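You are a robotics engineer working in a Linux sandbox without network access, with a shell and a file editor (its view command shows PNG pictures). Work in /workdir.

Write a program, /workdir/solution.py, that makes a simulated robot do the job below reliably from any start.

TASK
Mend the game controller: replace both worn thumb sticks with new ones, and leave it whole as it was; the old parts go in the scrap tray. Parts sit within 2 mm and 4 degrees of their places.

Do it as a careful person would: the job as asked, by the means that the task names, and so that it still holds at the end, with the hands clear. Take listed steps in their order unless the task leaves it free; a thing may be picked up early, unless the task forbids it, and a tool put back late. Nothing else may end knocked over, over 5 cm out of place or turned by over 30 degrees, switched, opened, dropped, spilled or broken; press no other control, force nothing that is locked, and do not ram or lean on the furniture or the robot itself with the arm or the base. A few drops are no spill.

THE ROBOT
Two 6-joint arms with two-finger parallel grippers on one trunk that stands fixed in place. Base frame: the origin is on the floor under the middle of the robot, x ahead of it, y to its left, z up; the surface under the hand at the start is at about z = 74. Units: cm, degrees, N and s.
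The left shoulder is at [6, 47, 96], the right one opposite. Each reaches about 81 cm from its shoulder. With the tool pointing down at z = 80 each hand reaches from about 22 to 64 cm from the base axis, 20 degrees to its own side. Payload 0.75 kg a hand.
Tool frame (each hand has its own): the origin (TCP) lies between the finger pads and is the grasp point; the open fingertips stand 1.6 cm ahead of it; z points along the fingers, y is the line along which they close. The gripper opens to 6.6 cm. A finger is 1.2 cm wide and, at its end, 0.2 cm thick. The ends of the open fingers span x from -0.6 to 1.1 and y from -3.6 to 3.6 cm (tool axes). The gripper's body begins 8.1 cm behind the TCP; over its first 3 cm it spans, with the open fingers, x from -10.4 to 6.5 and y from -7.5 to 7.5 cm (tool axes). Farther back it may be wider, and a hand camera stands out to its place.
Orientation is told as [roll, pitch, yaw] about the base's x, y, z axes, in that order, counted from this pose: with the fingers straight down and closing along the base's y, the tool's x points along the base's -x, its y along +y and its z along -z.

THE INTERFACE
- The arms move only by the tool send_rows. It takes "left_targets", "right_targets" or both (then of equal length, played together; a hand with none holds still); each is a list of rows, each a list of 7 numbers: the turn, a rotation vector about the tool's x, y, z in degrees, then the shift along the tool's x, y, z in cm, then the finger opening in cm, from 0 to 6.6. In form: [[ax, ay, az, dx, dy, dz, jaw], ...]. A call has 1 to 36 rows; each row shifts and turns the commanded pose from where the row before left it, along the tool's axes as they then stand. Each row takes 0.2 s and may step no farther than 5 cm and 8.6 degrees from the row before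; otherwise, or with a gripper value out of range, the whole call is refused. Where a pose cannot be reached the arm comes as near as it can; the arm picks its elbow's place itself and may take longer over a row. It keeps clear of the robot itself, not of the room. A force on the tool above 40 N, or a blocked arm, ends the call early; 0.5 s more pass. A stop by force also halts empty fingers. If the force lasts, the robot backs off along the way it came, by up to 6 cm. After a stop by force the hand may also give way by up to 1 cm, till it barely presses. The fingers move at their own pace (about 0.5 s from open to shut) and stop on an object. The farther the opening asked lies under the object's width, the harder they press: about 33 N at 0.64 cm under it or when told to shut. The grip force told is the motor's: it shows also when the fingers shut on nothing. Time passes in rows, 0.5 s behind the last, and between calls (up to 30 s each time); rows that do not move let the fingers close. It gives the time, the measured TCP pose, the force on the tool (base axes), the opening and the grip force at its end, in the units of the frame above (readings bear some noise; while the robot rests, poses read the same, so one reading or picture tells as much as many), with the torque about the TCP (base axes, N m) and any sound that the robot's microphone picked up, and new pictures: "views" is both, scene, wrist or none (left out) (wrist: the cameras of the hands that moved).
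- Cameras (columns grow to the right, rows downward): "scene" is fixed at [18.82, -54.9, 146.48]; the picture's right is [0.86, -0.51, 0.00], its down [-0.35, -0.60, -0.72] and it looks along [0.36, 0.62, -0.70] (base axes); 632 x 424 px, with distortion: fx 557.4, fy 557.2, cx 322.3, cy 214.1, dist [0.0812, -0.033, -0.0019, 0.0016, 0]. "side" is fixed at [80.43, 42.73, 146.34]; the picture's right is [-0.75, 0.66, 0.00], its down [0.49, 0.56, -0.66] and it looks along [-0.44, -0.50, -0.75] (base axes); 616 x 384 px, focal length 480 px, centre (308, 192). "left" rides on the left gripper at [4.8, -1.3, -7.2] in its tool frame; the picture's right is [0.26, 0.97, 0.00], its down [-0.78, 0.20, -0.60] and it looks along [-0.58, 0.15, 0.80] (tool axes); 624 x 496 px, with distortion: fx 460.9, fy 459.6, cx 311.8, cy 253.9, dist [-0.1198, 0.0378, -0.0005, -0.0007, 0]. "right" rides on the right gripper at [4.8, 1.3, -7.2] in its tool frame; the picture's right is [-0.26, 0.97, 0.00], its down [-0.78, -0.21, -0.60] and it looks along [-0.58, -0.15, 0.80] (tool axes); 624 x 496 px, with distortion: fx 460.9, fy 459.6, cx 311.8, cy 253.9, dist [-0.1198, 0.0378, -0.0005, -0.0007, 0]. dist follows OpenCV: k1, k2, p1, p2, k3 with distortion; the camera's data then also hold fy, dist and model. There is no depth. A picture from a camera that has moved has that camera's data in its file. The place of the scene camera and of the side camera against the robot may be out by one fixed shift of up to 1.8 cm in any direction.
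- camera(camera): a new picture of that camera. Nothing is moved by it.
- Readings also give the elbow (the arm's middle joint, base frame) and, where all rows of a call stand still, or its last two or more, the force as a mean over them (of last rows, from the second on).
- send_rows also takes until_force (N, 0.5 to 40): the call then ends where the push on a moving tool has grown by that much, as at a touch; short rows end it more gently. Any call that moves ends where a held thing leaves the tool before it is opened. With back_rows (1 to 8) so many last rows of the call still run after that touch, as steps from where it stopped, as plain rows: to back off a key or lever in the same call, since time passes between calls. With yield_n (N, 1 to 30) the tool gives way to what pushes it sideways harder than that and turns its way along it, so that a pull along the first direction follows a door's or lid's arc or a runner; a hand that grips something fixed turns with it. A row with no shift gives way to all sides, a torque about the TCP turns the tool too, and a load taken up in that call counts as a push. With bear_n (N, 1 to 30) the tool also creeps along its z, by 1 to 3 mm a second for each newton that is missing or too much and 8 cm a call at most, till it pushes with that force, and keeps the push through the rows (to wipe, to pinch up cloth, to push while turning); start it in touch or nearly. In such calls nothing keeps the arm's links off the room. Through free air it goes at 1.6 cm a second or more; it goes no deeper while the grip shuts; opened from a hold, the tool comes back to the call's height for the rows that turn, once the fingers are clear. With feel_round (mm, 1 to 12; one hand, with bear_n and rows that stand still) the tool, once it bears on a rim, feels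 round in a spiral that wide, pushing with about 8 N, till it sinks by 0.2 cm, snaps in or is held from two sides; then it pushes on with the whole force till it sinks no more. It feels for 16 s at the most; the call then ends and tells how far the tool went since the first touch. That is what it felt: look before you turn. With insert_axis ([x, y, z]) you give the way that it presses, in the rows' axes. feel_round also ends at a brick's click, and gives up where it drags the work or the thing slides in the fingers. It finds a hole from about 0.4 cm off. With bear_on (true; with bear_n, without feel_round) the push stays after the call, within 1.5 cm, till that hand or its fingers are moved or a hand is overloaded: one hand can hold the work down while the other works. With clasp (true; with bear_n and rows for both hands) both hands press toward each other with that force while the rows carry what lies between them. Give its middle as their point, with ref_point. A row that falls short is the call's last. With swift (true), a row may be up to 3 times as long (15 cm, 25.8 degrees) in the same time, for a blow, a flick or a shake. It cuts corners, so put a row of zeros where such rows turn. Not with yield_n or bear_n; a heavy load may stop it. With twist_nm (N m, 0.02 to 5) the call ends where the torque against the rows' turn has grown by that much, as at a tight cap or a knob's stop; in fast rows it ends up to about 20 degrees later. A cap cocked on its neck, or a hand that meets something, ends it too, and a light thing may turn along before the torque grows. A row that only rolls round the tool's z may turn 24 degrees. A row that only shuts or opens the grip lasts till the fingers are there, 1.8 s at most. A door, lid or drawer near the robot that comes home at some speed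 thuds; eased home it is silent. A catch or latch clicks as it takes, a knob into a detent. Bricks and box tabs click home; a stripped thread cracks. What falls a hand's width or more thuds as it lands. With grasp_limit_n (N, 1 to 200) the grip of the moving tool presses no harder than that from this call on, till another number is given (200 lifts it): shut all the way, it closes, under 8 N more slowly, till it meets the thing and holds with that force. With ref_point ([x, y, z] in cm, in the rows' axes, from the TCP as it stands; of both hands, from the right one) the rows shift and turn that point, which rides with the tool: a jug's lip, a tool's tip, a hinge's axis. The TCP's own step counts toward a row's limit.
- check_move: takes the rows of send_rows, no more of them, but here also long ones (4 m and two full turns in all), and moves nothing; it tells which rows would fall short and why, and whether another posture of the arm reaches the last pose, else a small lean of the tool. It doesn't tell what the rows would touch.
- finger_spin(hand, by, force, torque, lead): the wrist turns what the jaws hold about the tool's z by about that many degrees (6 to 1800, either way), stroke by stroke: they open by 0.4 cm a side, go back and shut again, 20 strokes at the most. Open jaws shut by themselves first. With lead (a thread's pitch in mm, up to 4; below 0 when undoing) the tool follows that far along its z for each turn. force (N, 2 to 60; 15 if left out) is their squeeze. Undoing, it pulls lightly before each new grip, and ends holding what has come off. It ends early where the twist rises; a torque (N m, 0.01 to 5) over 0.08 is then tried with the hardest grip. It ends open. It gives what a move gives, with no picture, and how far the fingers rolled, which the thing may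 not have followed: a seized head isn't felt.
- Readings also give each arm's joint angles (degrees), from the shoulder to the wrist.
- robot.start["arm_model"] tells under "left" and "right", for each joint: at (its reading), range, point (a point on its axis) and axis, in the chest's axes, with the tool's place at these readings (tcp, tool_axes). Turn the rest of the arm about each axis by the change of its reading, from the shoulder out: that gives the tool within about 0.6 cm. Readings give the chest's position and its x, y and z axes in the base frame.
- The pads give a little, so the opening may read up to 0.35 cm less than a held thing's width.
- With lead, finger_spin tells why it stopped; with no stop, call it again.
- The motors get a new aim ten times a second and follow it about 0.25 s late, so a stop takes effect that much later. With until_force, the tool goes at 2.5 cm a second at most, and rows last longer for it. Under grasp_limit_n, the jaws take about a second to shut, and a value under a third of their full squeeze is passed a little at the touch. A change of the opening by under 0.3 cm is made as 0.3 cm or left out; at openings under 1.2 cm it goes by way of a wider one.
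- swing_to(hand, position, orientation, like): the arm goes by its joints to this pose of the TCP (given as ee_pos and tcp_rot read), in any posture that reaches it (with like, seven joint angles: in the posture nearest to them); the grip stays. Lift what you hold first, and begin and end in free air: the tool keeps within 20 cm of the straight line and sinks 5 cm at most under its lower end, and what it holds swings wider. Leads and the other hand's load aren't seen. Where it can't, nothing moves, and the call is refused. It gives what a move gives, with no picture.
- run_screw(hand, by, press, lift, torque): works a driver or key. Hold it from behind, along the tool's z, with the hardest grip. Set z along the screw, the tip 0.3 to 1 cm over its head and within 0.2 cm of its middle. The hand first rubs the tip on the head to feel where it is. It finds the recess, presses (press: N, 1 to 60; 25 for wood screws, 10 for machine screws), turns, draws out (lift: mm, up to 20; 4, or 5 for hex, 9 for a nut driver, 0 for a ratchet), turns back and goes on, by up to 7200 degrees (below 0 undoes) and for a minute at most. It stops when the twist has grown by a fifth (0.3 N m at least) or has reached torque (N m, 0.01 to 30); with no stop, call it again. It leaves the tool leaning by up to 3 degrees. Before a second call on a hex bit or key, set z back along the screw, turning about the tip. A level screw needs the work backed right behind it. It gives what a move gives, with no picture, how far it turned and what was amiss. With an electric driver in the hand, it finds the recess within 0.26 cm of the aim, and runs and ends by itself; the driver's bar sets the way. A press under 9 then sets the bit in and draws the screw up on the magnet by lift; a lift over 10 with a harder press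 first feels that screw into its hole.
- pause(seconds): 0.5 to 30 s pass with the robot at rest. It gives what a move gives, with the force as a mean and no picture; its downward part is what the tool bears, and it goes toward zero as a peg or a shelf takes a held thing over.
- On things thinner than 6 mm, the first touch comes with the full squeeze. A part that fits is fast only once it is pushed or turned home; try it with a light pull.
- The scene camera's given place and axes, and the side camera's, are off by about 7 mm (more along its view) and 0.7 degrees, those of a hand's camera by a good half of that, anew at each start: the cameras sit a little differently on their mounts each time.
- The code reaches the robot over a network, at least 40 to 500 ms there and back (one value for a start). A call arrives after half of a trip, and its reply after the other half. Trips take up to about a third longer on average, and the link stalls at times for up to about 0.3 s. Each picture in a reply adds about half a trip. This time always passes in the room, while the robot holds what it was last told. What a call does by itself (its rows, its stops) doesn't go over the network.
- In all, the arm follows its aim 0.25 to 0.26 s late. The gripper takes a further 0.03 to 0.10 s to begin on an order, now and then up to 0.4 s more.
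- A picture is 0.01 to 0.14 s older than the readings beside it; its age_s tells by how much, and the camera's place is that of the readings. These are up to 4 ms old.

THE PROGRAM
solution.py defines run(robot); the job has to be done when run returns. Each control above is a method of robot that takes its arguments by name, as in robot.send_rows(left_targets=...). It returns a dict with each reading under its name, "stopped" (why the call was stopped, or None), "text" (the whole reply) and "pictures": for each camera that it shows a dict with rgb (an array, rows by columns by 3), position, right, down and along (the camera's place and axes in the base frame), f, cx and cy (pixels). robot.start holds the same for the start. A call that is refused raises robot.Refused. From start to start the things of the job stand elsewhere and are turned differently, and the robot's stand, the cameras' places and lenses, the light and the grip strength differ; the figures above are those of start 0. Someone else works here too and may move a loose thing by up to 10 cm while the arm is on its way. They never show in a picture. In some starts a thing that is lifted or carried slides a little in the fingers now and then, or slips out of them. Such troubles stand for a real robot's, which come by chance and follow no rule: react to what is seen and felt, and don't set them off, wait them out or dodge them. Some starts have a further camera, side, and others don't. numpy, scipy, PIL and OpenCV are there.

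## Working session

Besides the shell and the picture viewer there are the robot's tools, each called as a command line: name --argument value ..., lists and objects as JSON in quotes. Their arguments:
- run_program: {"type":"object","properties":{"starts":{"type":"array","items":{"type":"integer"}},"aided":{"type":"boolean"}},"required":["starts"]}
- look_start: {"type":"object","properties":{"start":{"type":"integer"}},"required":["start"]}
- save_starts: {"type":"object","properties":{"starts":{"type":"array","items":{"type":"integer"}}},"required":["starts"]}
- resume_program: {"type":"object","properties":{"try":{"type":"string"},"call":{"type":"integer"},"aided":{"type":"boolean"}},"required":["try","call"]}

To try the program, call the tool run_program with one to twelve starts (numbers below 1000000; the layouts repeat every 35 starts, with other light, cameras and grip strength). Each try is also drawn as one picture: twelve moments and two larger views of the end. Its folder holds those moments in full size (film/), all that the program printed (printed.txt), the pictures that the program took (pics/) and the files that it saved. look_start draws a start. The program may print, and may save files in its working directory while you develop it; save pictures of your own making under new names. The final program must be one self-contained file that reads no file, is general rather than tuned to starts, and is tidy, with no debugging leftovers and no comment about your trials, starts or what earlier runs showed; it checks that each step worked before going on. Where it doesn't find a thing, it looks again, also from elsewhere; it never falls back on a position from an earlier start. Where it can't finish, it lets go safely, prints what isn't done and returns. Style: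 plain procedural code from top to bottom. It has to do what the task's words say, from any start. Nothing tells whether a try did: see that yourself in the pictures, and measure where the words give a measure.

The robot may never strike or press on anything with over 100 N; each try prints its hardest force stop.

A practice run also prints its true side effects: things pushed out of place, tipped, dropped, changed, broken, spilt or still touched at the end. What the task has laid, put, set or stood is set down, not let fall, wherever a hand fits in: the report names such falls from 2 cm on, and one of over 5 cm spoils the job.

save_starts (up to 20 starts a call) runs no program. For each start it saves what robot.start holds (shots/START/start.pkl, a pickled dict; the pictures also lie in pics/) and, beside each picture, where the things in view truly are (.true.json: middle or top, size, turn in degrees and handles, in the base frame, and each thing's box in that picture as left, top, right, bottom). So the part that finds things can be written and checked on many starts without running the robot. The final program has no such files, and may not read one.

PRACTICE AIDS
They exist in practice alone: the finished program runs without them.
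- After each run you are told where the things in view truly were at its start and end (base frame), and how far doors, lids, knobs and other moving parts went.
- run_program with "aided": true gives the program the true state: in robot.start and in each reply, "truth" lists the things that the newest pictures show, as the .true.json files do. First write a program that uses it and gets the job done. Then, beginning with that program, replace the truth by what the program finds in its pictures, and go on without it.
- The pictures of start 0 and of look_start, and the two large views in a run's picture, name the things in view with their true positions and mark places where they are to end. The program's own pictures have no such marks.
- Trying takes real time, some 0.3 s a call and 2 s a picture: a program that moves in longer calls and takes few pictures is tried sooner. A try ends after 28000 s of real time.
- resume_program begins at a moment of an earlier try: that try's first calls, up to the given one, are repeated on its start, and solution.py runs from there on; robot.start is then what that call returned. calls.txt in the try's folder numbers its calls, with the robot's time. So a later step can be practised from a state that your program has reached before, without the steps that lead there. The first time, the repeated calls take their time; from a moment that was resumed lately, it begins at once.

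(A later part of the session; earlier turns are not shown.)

```bash
cd /workdir && cat src/b_vis.py src/c_parts.py
```

```text
# ---------------------------------------------------------------- edge models
# An edge point is a row: place (3), direction (3), colour weights (3), facing (1). Across
# the edge, from its left to its right seen from above, the weighted log colour rises.
# Facing 1 shows only where that wall faces the camera, -1 only where it does not.

BRIGHTER = np.ones(3) / 3


def outline(x, y, z, length, width, radius, colour, facing=0, step=0.2):
    rows = []
    a, b = length / 2 - radius, width / 2 - radius
    for k, (sx, sy) in enumerate(((1, 1), (-1, 1), (-1, -1), (1, -1))):
        n = round(radius * np.pi / 2 / step)
        for t in (k + (np.arange(n) + 0.5) / max(n, 1)) * np.pi / 2:
            rows.append([sx * a + radius * np.cos(t), sy * b + radius * np.sin(t), -np.sin(t), np.cos(t)])
        nx, ny = ((0, 1), (-1, 0), (0, -1), (1, 0))[k]
        half = b if nx else a
        n = round(2 * half / step)
        for t in ((np.arange(n) + 0.5) / max(n, 1) * 2 - 1) * half:
            rows.append([nx * length / 2 + abs(ny) * t, ny * width / 2 + abs(nx) * t, -ny, nx])
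    return np.array([[x + u, y + v, z, du, dv, 0, *colour, facing] for u, v, du, dv in rows])


def circle(x, y, z, radius, colour, facing=0, step=0.2):
    return outline(x, y, z, 2 * radius, 2 * radius, radius, colour, facing, step)


def segment(a, b, n):
    a, b = np.array(a, float), np.array(b, float)
    return np.array([[*(a + t * (b - a)), *((b - a) / norm(b - a)), *BRIGHTER, 0] for t in (np.arange(n) + 0.5) / n])


def finger_edges(jaw):
    g = jaw / 2
    one = np.r_[segment((-0.4, g, 0), (0.4, g, 0), 10),
                segment((0.545, g + 0.014, 0.15), (1.522, g + 0.282, 3), 24),
                segment((-0.905, g + 1.054, 2), (-0.514, g + 0.246, 0.1), 20)]
    return np.r_[one, one * [1, -1, 1, -1, 1, -1, 1, 1, 1, 1]]


# ---------------------------------------------------------------- pictures

def camera_pose(picture):
    u, _, v = np.linalg.svd(np.c_[picture["right"], picture["down"], picture["along"]])
    return frame(u @ v, picture["position"])


def project(picture, points):
    z = np.maximum(points[..., 2], 0.3)
    x, y = points[..., 0] / z, points[..., 1] / z
    k1, k2, p1, p2, k3 = picture.get("dist", np.zeros(5))
    r2 = np.minimum(x * x + y * y, 1.5)
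    g = 1 + r2 * (k1 + r2 * (k2 + r2 * k3))
    u = x * g + 2 * p1 * x * y + p2 * (r2 + 2 * x * x)
    v = y * g + p1 * (r2 + 2 * y * y) + 2 * p2 * x * y
    return np.stack([picture["f"] * u + picture["cx"], picture.get("fy", picture["f"]) * v + picture["cy"]], -1)


def sample(image, uv):
    uv = uv.astype(np.float32)
    return cv2.remap(image, uv[..., 0], uv[..., 1], cv2.INTER_LINEAR, borderMode=cv2.BORDER_REPLICATE)


def log_image(picture):
    if "log" not in picture:
        picture["log"] = np.log(cv2.GaussianBlur(picture["rgb"].astype(np.float32), (0, 0), 0.8) + 25)
    return picture["log"]


def inside(picture, uv, margin=4):
    height, width = picture["rgb"].shape[:2]
    return np.all((uv > margin) & (uv < [width - 1 - margin, height - 1 - margin]), -1)


def hidden(points, solids):
    """Which points (camera axes) lie behind one of the (pose, box) solids."""
    result = np.zeros(len(points), bool)
    for T, B in solids:
        eye = inv(T)[:3, 3]
        ray = carry(inv(T), points) - eye
        t = (B[:, None] - eye) / np.where(abs(ray) < 1e-9, 1e-9, ray)
        enter, leave = t.min(0).max(1), t.max(0).min(1)
        result |= (enter < leave) & (enter > 0) & (enter < 0.995) & (leave < 0.999)
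    return result


def showing(picture, T, edges, solids):
    """The edge points that the camera can see, the part standing at T in its axes."""
    outward = np.c_[edges[:, 4], -edges[:, 3]]
    faces = np.sum((inv(T)[:2, 3] - edges[:, :2]) * outward, 1)
    points = carry(T, edges[:, :3])
    return (faces * edges[:, 9] >= 0) & inside(picture, project(picture, points)) & ~hidden(points, solids)


def edge_pixels(picture, poses, edges):
    """Pixel and pixel direction of each edge point, for each of the poses."""
    points = np.einsum("kij,nj->kni", poses[:, :3, :3], edges[:, :3]) + poses[:, None, :3, 3]
    uv = project(picture, points)
    along = project(picture, points + 0.01 * np.einsum("kij,nj->kni", poses[:, :3, :3], edges[:, 3:6])) - uv
    return uv, along / (norm(along, axis=2, keepdims=True) + 1e-12)


def edge_scores(picture, poses, edges, blur):
    """How well the picture's gradients agree with the edges, for each of the poses."""
    image = cv2.GaussianBlur(log_image(picture), (0, 0), blur)
    uv, along = edge_pixels(picture, np.array(poses), edges)
    gx, gy = (np.einsum("knc,nc->kn", sample(cv2.Sobel(image, -1, *d, scale=blur / 8), uv), edges[:, 6:9])
              for d in ((1, 0), (0, 1)))
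    across = gy * along[..., 0] - gx * along[..., 1]
    stray = abs(gx * along[..., 0] + gy * along[..., 1])
    return np.mean(np.clip((across - stray) / 0.1, -0.3, 1) * inside(picture, uv), 1)


def nearest_edges(picture, T, edges, radius):
    """Search across each edge point. Gives the pixel found, the normal and whether it was found."""
    uv, along = (a[0] for a in edge_pixels(picture, T[None], edges))
    normal = np.c_[-along[:, 1], along[:, 0]]
    s = np.arange(-radius - 2, radius + 3.0)
    line = uv[:, None] + s[None, :, None] * normal[:, None]
    profile = sum(np.einsum("nsc,nc->ns", sample(log_image(picture), line + o * along[:, None]), edges[:, 6:9])
                  for o in (-1.2, 0, 1.2)) / 3
    slope = (profile[:, 2:] - profile[:, :-2]) / 2
    before, middle, after = slope[:, :-2], slope[:, 1:-1], slope[:, 2:]
    peak = (middle >= before) & (middle > after) & (middle > 0.02)
    worth = peak * np.sqrt(abs(middle)) * np.exp(-0.5 * (s[2:-2] / radius) ** 2)
    best = np.arange(len(edges)), worth.argmax(1)
    bend = np.minimum(before[best] - 2 * middle[best] + after[best], -1e-9)
    offset = s[2:-2][best[1]] + np.clip(0.5 * (before[best] - after[best]) / bend, -1, 1)
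    return uv + offset[:, None] * normal, normal, worth.max(1) > 0


def fit(picture, T, edges, solids=(), own=(), radii=(10, 6, 4, 3), spread=(8, 8, 8, 3, 3, 3)):
    """Refine a part's pose in camera axes. Gives the pose, the points that fit and the points in view."""
    start, prior, good, count = T, np.diag(1 / np.array(spread, float) ** 2), 0, 0
    steps = [frame(turn(d[:3]), d[3:]) for d in 1e-4 * np.eye(6)]
    for radius in radii:
        seen = edges[showing(picture, T, edges, [*solids, *((T, B) for B in own)])]
        count = len(seen)
        if count < 8:
            return T, 0, count
        pixel, normal, found = nearest_edges(picture, T, seen, radius)
        for scale in np.maximum(radius / np.arange(1, 5), 0.6):
            miss = [np.sum((project(picture, carry(T @ D, seen[:, :3])) - pixel) * normal, 1)
                    for D in (np.eye(4), *steps)]
            J = (np.array(miss[1:]) - miss[0]).T / 1e-4
            weight = found / (1 + (miss[0] / scale) ** 2) ** 2
            pull = prior @ gap(np.eye(4), inv(start) @ T)
            d = -np.linalg.solve(J.T @ (J * weight[:, None]) + prior, J.T @ (weight * miss[0]) + pull)
            T = T @ frame(turn(d[:3]), d[3:])
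        good = int(np.sum(found & (abs(miss[0]) < 1.2)))
    return T, good, count


# ---------------------------------------------------------------- the parts
# Each part's origin is the middle of its underside. The controller's is under the middle of
# its faceplate, with x toward the four buttons and y away from the handles.

SEAT = {"plate": pose(z=1.4), "retainer": pose(0, -0.3, 1.3), "stick 1": pose(2.3, -0.3, 1.3), "stick 2": pose(-2.3, -0.3, 1.3)}
DIAMOND = ((0.8, 0), (-0.8, 0), (0, 0.8), (0, -0.8))


def plate_edges(z):
    cross = np.r_[outline(-5.295, 0.2, z + 0.1, 2, 0.69, 0.1, BRIGHTER), outline(-5.295, 0.2, z + 0.1, 0.69, 2, 0.1, BRIGHTER)]
    return np.concatenate([
        outline(0, 0, z, 14, 5.42, 1.625, (0, 0, -1)),
        cross[abs(cross[:, :2] - (-5.295, 0.2)).max(1) > 0.45],
        *(circle(x, -0.295, z, 1.135, BRIGHTER) for x in (-2.3, 2.3)),
        *(circle(5.28 + x, 0.19 + y, z + 0.12, 0.39, BRIGHTER) for x, y in DIAMOND),
        *(outline(x, 1.673, z + 0.05, 0.78, 0.327, 0.16, BRIGHTER) for x in (-0.8, 0.8))])


def board_edges():
    return np.concatenate([
        outline(0, 0, 1.373, 13.46, 4.89, 1.35, (0.6, -1, 0.4)),
        outline(0, 1.688, 1.374, 0.99, 0.99, 0.02, (-0.6, 1, -0.4)),
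        *(circle(end + x, 0.197 + y, 1.3, 0.315, (-1, 0, 0), step=0.15) for end in (-5.29, 5.29) for x, y in DIAMOND)])


def retainer_edges():
    return np.concatenate([
        outline(0, 0, 0.8, 8.37, 3.735, 0.245, (-1, 0, 0.4)),
        *(outline(x, 0, 0.8, 1.99, 1.99, 0.3, (1, 0, -0.3)) for x in (-2.3, 2.3))])


def stick_edges(against_mat, side_wall):
    return np.concatenate([
        outline(0, 0, 0.5, 2.61, 2.41, 0.22, against_mat, -1, 0.1), outline(0, 0, 0.5, 2.61, 2.41, 0.22, side_wall, 1, 0.1),
        outline(0, 0, 0, 2.61, 2.41, 0.22, against_mat, 1, 0.1),
        circle(0, 0, 2.39, 0.92, against_mat, -1, 0.1), circle(0, 0, 2.07, 0.92, side_wall, 1, 0.1)])


KNOB = [box(-0.9, 0.9, -0.6, 0.6, 2.1, 2.39), box(-0.6, 0.6, -0.9, 0.9, 2.1, 2.39), box(-0.7, 0.7, -0.7, 0.7, 0.55, 1.3)]
EDGES = {"controller": plate_edges(2.5), "board": board_edges(), "plate": plate_edges(1.1), "retainer": retainer_edges(),
         "new": stick_edges((0.5, 0.5, -1), (0, 0, -1)), "worn": stick_edges((1, 0, -1), (0, 0, -1))}
OWN = {"new": KNOB, "worn": KNOB}
SOLID = {"plate": [box(-7, 7, -2.7, 2.7, 0, 1.1)], "retainer": [box(-4.2, 4.2, -1.9, 1.9, 0, 0.8)],
         "new": [box(-1.3, 1.3, -1.2, 1.2, 0, 0.5), *KNOB], "worn": [box(-1.3, 1.3, -1.2, 1.2, 0, 0.5), *KNOB]}
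```

```bash
cd /workdir && cat src/d_mot.py src/z_dev.py e2.py e3.py
```

```text
# ---------------------------------------------------------------- moving
# The three big joints stick until their aim is PLAY degrees ahead of them. Each row's aim is
# led by that much in the direction in which the joint is to go, so that the hand moves straight.

PLAY = np.array([0.22, 0.8, 0.42])
STIFFNESS = np.array([430.0, 430, 430])


def note(reply):
    S["reply"] = reply
    for hand in HANDS:
        R = Rotation.from_euler("xyz", reply[hand + "_tcp_rot"], degrees=True).as_matrix()
        S[hand]["read"] = frame(R @ TIP[:3, :3], reply[hand + "_ee_pos"]) @ TIP


def read(hand):
    return S[hand]["read"]


def where(hand):
    """The hand's pose, corrected by the tilt that its camera has shown."""
    G = read(hand)
    return frame(S[hand]["tilt"] @ G[:3, :3], G[:3, 3])


def opening(hand):
    return S["reply"][hand + "_gripper_width"]


def between(hand, A, B, step):
    """Poses from A to B, turning the way round that keeps the wrist off its stop."""
    paths = []
    for extra in (0, -360, 360):
        yaw, lean = wrap(yaw_of(B) - yaw_of(A)) + extra, lean_of(B) - lean_of(A)
        n = int(max(norm(B[:3, 3] - A[:3, 3]) / step, (abs(yaw) + norm(lean)) / 6)) + 1
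        paths.append([frame(turn(lean_of(A) + t * lean) @ turn([0, 0, yaw_of(A) + t * yaw]),
                            A[:3, 3] + t * (B[:3, 3] - A[:3, 3])) for t in np.arange(1, n + 1) / n])
        spins = [posture(hand, G)[1][2] for G in [A, *paths[-1]]]
        if abs(np.diff(spins)).max() < 270:
            return paths[-1]
    return paths[0]


def send(hand, aims, **options):
    """Play rows through the aims. Gives what was heard."""
    arm, rows, heard = S[hand], [], ""
    for aim in aims:
        d = gap(arm["aim"], aim)
        n = int(max(norm(d[:3]) / 8, norm(d[3:]) / 4)) + 1
        for k in range(n):
            after = moved(arm["aim"], d / n)
            row = TIP @ inv(arm["aim"]) @ after @ inv(TIP)
            rows.append([*map(float, rotvec(row)), *map(float, row[:3, 3]), arm["jaw"]])
            arm["aim"] = after
    for k in range(0, len(rows), 36):
        reply = S["robot"].send_rows(**{hand + "_targets": rows[k:k + 36]}, **options)
        note(reply)
        heard += "".join(line for line in reply["text"].splitlines() if "heard" in line)
        trace(hand, reply)  #DEV
        if reply["stopped"] or "out of reach" in reply["text"]:
            for h in HANDS if reply["stopped"] else [hand]:
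                S[h]["aim"] = read(h)
            return heard + " stopped"
    return heard


def move(hand, *path, step=2.5, push=0.0, touching=False, **options):
    """Take the hand along a path of poses. push is a force downward to build up at its end."""
    arm = S[hand]
    G = start = read(hand)
    angles = first = posture(hand, G)[2]
    side, aims = arm["side"], []
    for target in path:
        for G in between(hand, G, frame(arm["tilt"].T @ target[:3, :3], target[:3, 3]), step):
            before = angles
            _, _, angles, twists = posture(hand, G)
            side = np.clip(side + (angles - before) / 0.04, -1, 1)
            aims.append(moved(G, arm["sag"] + twists @ (PLAY * side)))
    if push:
        bend = twists @ (np.degrees(twists[5]) * -push / STIFFNESS)
        aims += [moved(aims[-1], bend * k / 5) for k in range(1, 6)]
    heard = send(hand, aims + aims[-1:], **options)
    arm["side"] = side
    if not (touching or push or "stopped" in heard):
        _, _, angles, twists = posture(hand, read(hand))
        arm["sag"] = gap(read(hand), arm["aim"]) - twists @ (PLAY * side)
    report(hand, path[-1], heard)  #DEV
    return heard


def settle(hand, G, within=0.08, tries=4):
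    for _ in range(tries):
        d = gap(where(hand), G)
        if norm(d[3:5]) < within and abs(d[5]) < 1.5 * within and norm(d[:3]) < 1.2:
            return
        move(hand, G, step=0.6)


def set_jaw(hand, jaw, **options):
    S[hand]["jaw"] = jaw
    return send(hand, [S[hand]["aim"]] * 3, **options)


# ---------------------------------------------------------------- looking

def take_picture(hand):
    reply = S["robot"].camera(camera=hand)
    S["truth"] = reply  #DEV
    picture = reply["pictures"][hand]
    S[hand]["read"] = camera_pose(picture) @ inv(S[hand]["mount"])
    return picture


def find_fingers(hand, picture):
    """Measure where the hand's camera truly sits, from the fingers in its picture."""
    T, edges = inv(camera_pose(picture)) @ read(hand), finger_edges(opening(hand))
    grid = np.arange(-1.2, 1.21, 0.15)
    poses = [T @ frame(p=(x, y, z)) for x in grid for y in grid for z in grid]
    T = poses[edge_scores(picture, poses, edges[::3], 3.5).argmax()]
    T, good, count = fit(picture, T, edges, radii=(10, 6, 3, 3), spread=(0.17, 0.17, 0.17, 1, 1, 1))
    return inv(T) if good > 0.7 * count else None


def locate(hand, picture, kind, guess, reach=0.0, others=(), level=True, twist=0):
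    """Find a part near the guess in a hand's picture. others are the (kind, pose) that may hide it.
    A large part that lies level also shows the hand's true tilt."""
    eye = where(hand) @ S[hand]["eye"]
    edges, own = EDGES[kind], OWN.get(kind, ())
    solids = [(inv(S[hand]["eye"]), B) for B in finger_boxes(opening(hand))]
    solids += [(inv(eye) @ T, B) for other, T in others for B in SOLID[other]]
    T = inv(eye) @ guess
    if reach:
        seen = edges[showing(picture, T, edges, [*solids, *((T, B) for B in own)])]
        if len(seen) < 30:
            return None
        grid = np.linspace(-reach, reach, 2 * int(reach / 0.2) + 1)
        shifts = np.array([frame(p=(x, y, 0)) for x in grid for y in grid])
        poses = np.concatenate([T @ shifts @ pose(yaw=a) for a in np.arange(-twist, twist + 1, 4)])
        T = poses[edge_scores(picture, poses, seen[::len(seen) // 80 + 1], 3).argmax()]
    T, good, count = fit(picture, T, edges, solids, own, spread=(0.5, 0.5, 8, 3, 3, 1) if own and level else (4, 4, 8, 3, 3, 1))
    shown(hand, picture, kind, T, solids, own, good, count, guess)  #DEV
    if good < max(30, 0.55 * count):
        return None
    if level and not own:
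        S[hand]["tilt"] = turn(-lean_of(eye @ T)) @ S[hand]["tilt"]
    return where(hand) @ S[hand]["eye"] @ T


def begin(robot):
    S.update(robot=robot, left={}, right={})
    note(robot.start)
    for hand in HANDS:
        picture = robot.start["pictures"][hand]
        S[hand].update(aim=read(hand), jaw=6.6, tilt=np.eye(3), side=np.zeros(3), sag=np.zeros(6),
                       mount=inv(read(hand)) @ camera_pose(picture), eye=find_fingers(hand, picture))


import pickle
np.set_printoptions(suppress=True, precision=2, linewidth=200)
LOG = open("log.txt", "a")
N = [0, 0]
def say(*a):
    print(*a, file=LOG, flush=True)
def show(T):
    return 'None' if T is None else '(%.2f %.2f %.2f | %.1f %.1f yaw %.1f)' % (*T[:3, 3], *lean_of(T)[:2], yaw_of(T))
def trace(hand, r):
    extra = [l[:110] for l in r['text'].split('\n') if not l.startswith(('left_', 'right_', 'chest', 'time_s', 'left joints', 'right joints'))]
    _, w, q, tw = posture(hand, read(hand)); g = gap(read(hand), S[hand]['aim'])
    say('  t=%.1f' % r['time_s'], hand[0], show(where(hand)), 'F', r[hand + '_contact_force'], 'jaw', r[hand + '_gripper_width'], 'lag', g[3:], *extra)
    S.setdefault('log', []).append(dict(h=hand, aim=S[hand]['aim'], r={k: v for k, v in r.items() if k != 'pictures'}))
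def report(hand, G, heard):
    say('      miss', gap(G, where(hand)))
def shown(hand, pic, kind, T, solids, own, good, count, guess):
    N[0] += 1; W = where(hand) @ S[hand]['eye'] @ T
    say('  see#%d' % N[0], hand[0], kind, '%d/%d' % (good, count), show(W), 'hand in it', show(inv(W) @ where(hand)))
    im = pic['rgb'][:, :, ::-1].copy(); E = EDGES[kind]; E = E[showing(pic, T, E, [*solids, *((T, B) for B in own)])]
    if len(E):
        q, n, ok = nearest_edges(pic, T, E, 3); uv = project(pic, carry(T, E[:, :3])); ok &= norm(q - uv, axis=1) < 1.2
        for (u, v), g in zip(uv, ok): cv2.circle(im, (int(u * 8), int(v * 8)), 8, (0, 255, 0) if g else (0, 0, 255), -1, cv2.LINE_AA, 3)
    cv2.imwrite('see%03d_%s.jpg' % (N[0], kind), im)
def truth(*names, r=None):
    for t in (r or S['truth']).get('truth', []):
        if any(n in t['name'] for n in names): say('   TRUTH', t['name'], t.get('centre'), t['yaw'], t.get('tilt'), t.get('foot_top_z'))
def true_poses(name, r=None):
    return [pose(*t['centre'][:2], t['foot_top_z'][0], t['yaw']) for t in (r or S['robot'].start)['truth'] if name in t['name'] and 'centre' in t]
def save(name, **k):
    say('SAVED', name, 't', S['reply']['time_s'])
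    S['reply'] = {a: b for a, b in S['reply'].items() if a != 'pictures'}
    pickle.dump(({a: b for a, b in S.items() if a not in ('robot', 'truth')}, k), open(name + '.pkl', 'wb'))
def restore(robot, blob):
    import base64
    s, k = pickle.loads(base64.b64decode(blob)); S.update(s); S.update(robot=robot); return k
def see(hand, kind, guess, **k):
    T = locate(hand, take_picture(hand), kind, guess, **k)
    return guess if T is None else T
def lift_off(h, dz, name):
    G = where(h); heard = move(h, raised(G, 0.05), raised(G, dz), step=0.25, touching=True)
    say('   holder', show(where('right')), S['reply']['right_contact_force']); take_picture(h); truth(name, 'game', 'retain', 'worn')
def park(h, G, jaw, name):
    A = where(h); move(h, raised(A, max(0, 79 - A[2, 3])), raised(G, 79 - G[2, 3]))
    move(h, raised(G, 0.8)); move(h, raised(G, -0.3), step=0.3, touching=True); take_picture(h); truth(name)
    set_jaw(h, jaw); move(h, raised(where(h), 4), step=1); take_picture(h); truth(name)
def run(robot):
    begin(robot); h, g = HANDS
    W = on_table(true_poses('face')[0])
    move(h, W @ pose(-20, 0, 18, 180))
    hold = pose(5.7, -5, 1.0, 105, -40, 10)
    move(g, W @ pose(5, -7, 10, 105, -15, 5)); V = see(g, 'controller', W, reach=2.5)
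    set_jaw(g, 5.5)
    move(g, V @ hold @ pose(z=4)); V = see(g, 'controller', V, reach=1)
    move(g, V @ hold @ pose(z=1.5), step=1); V = see(g, 'controller', V, reach=0.6)
    move(g, V @ hold, step=0.5); settle(g, V @ hold, 0.15, 2); V = see(g, 'controller', V); truth('game')
    set_jaw(g, 0); move(g, where(g), push=8); V = see(g, 'controller', V); truth('game')
    grip = pose(0, 0, 1.9, 180, 20)
    move(h, raised(W @ grip, 6)); W = see(h, 'controller', W, reach=2.5)
    move(h, raised(W @ grip, 2)); W = see(h, 'controller', W, reach=0.6)
    move(h, W @ grip, step=0.5); settle(h, W @ grip); W = see(h, 'controller', W)
    set_jaw(h, 0); W = see(h, 'controller', W); held = inv(where(h)) @ W @ SEAT['plate']
    lift_off(h, 3.3, 'face'); see(h, 'plate', where(h) @ held, level=False)
    PP = pose(31, 27, W[2, 3], yaw_of(W)); park(h, PP @ inv(held), 6.6, 'face'); PP = see(h, 'plate', PP, reach=1)
    grip = pose(0, 0, 0.3, 180, 20); set_jaw(h, 4.7); knobs = lambda: [('worn', W @ SEAT[s]) for s in ('stick 1', 'stick 2')]
    R = W @ SEAT['retainer']
    move(h, raised(R @ grip, 5)); R = see(h, 'retainer', R, reach=1.5, others=knobs()); W = see(h, 'board', R @ inv(SEAT['retainer']), others=knobs() + [('retainer', R)])
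    move(h, raised(R @ grip, 1.5)); R = see(h, 'retainer', R, reach=0.4, others=knobs())
    move(h, R @ grip, step=0.5); settle(h, R @ grip); R = see(h, 'retainer', R, others=knobs())
    set_jaw(h, 0); R = see(h, 'retainer', R, others=knobs()); held = inv(where(h)) @ R
    lift_off(h, 3.3, 'retain'); see(h, 'retainer', where(h) @ held, level=False)
    PR = pose(39, 27, W[2, 3], yaw_of(W)); park(h, PR @ inv(held), 4.7, 'retain'); PR = see(h, 'retainer', PR, reach=1)
    spots = [pose(45, 30, W[2, 3], yaw_of(W)), pose(45, 24, W[2, 3], yaw_of(W))]
    for s, z, spot in zip(('stick 2', 'stick 1'), (1.75, 0.25), spots):
        grip = SEAT[s] @ pose(0, 0, z, 180, 20); set_jaw(h, 3.4)
        move(h, raised(W @ grip, 5)); W = see(h, 'board', W, reach=1.2, others=knobs())
        move(h, raised(W @ grip, 1.5)); W = see(h, 'board', W, reach=0.4, others=knobs())
        move(h, W @ grip, step=0.5); settle(h, W @ grip); W = see(h, 'board', W, others=knobs())
        set_jaw(h, 0); held = inv(where(h)) @ W @ SEAT[s]
        lift_off(h, 3.3, 'worn')
        park(h, spot @ inv(held), 3.4, 'worn'); see(h, 'worn', spot, reach=1)
    move(g, where(g), touching=True); set_jaw(g, 5.5); move(g, where(g) @ pose(z=5), pose(30, -25, 92, 30))
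    move(h, W @ pose(2, 0, 7, 180)); W = see(h, 'board', W, reach=1.2); truth('game')
    save('state', W=W, PP=PP, PR=PR, news=true_poses('new'))
def see(hand, kind, guess, **k):
    T = locate(hand, take_picture(hand), kind, guess, **k)
    return guess if T is None else T
def fetch(h, kind, T, grip, jaw):
    set_jaw(h, jaw); A = where(h); move(h, raised(A, max(0, 80.5 - A[2, 3])), raised(T @ grip, 5.5))
    T = see(h, kind, T, reach=2.5, twist=8)
    move(h, raised(T @ grip, 2)); T = see(h, kind, T, reach=0.4)
    move(h, T @ grip, step=0.5); settle(h, T @ grip); T = see(h, kind, T)
    set_jaw(h, 0); move(h, raised(where(h), 4.5), step=1)
    T = see(h, kind, where(h) @ inv(grip), level=False); return inv(where(h)) @ T
def insert(h, kind, held, W, seat, jaw, name, heights, others):
    move(h, raised(W @ seat, heights[0]) @ inv(held))
    for k, dz in enumerate(heights):
        for t in range(3):
            p = take_picture(h)
            T = locate(h, p, kind, where(h) @ held, level=False)
            if T is not None: held = inv(where(h)) @ T
            V = locate(h, p, 'board', W, reach=1.0 if k == t == 0 else 0, others=[(kind, where(h) @ held), *others(W)])
            if V is not None: W = V
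            E = inv(W @ seat) @ where(h) @ held; say('   OFF', show(E))
            if k == 0 or norm(E[:2, 3]) < 0.06 or t == 2: break
            move(h, raised(W @ seat, dz) @ inv(held), step=0.4)
        truth(name, 'game')
        if k + 1 < len(heights): move(h, raised(W @ seat, heights[k + 1]) @ inv(held), step=0.4)
    G = W @ seat @ inv(held)
    for f in (0.1, 4, 8, 12, 16, 20):
        heard = move(h, raised(G, 0.0) if f < 1 else where(h), step=0.3, push=f)
        p = take_picture(h); truth(name, 'game')
        T = locate(h, p, kind, where(h) @ held, level=False); V = locate(h, p, 'board', W, others=[(kind, where(h) @ held), *others(W)])
        if T is not None and V is not None: say('   PRESSED', f, show(inv(V @ seat) @ T))
        if 'heard' in heard: break
    move(h, where(h), touching=True); set_jaw(h, jaw); move(h, raised(where(h), 4), step=0.7); take_picture(h); truth(name, 'game')
    return W
def run(robot):
    k = restore(robot, BLOB); h = 'left'; W, PP, PR, news = k['W'], k['PP'], k['PR'], k['news']
    sticks = []
    for T, s, z in zip(news, ('stick 1', 'stick 2'), (0.3, 1.75)):
        grip = min((pose(0, 0, z, y, 20) for y in (0, 180)), key=lambda g: posture(h, T @ g)[0])
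        if yaw_of(grip) < 90 and yaw_of(grip) > -90: T = T @ pose(yaw=180); grip = pose(0, 0, z, 180, 20)
        held = fetch(h, 'new', raised(T, 0.7), grip, 3.6)
        W = insert(h, 'new', held, W, SEAT[s], 3.4, 'new', (3.5, 1.5, 0.7), lambda W: [('new', W @ SEAT[q]) for q in sticks]); sticks.append(s)
    save('state1', W=W, PP=PP, PR=PR)
    knobs = lambda W: [('new', W @ SEAT[q]) for q in sticks]
    held = fetch(h, 'retainer', PR, pose(0, 0, 0.4, 180, 20), 5)
    W = insert(h, 'retainer', held, W, SEAT['retainer'], 4.5, 'retain', (4, 2.9, 1.2, 0.7), knobs)
    save('state2', W=W, PP=PP, PR=PR)
    held = fetch(h, 'plate', PP, pose(0, 0, 0.55, 180, 20), 6.6)
    W = insert(h, 'plate', held, W, SEAT['plate'], 6.6, 'face', (4, 2.9), knobs)
```

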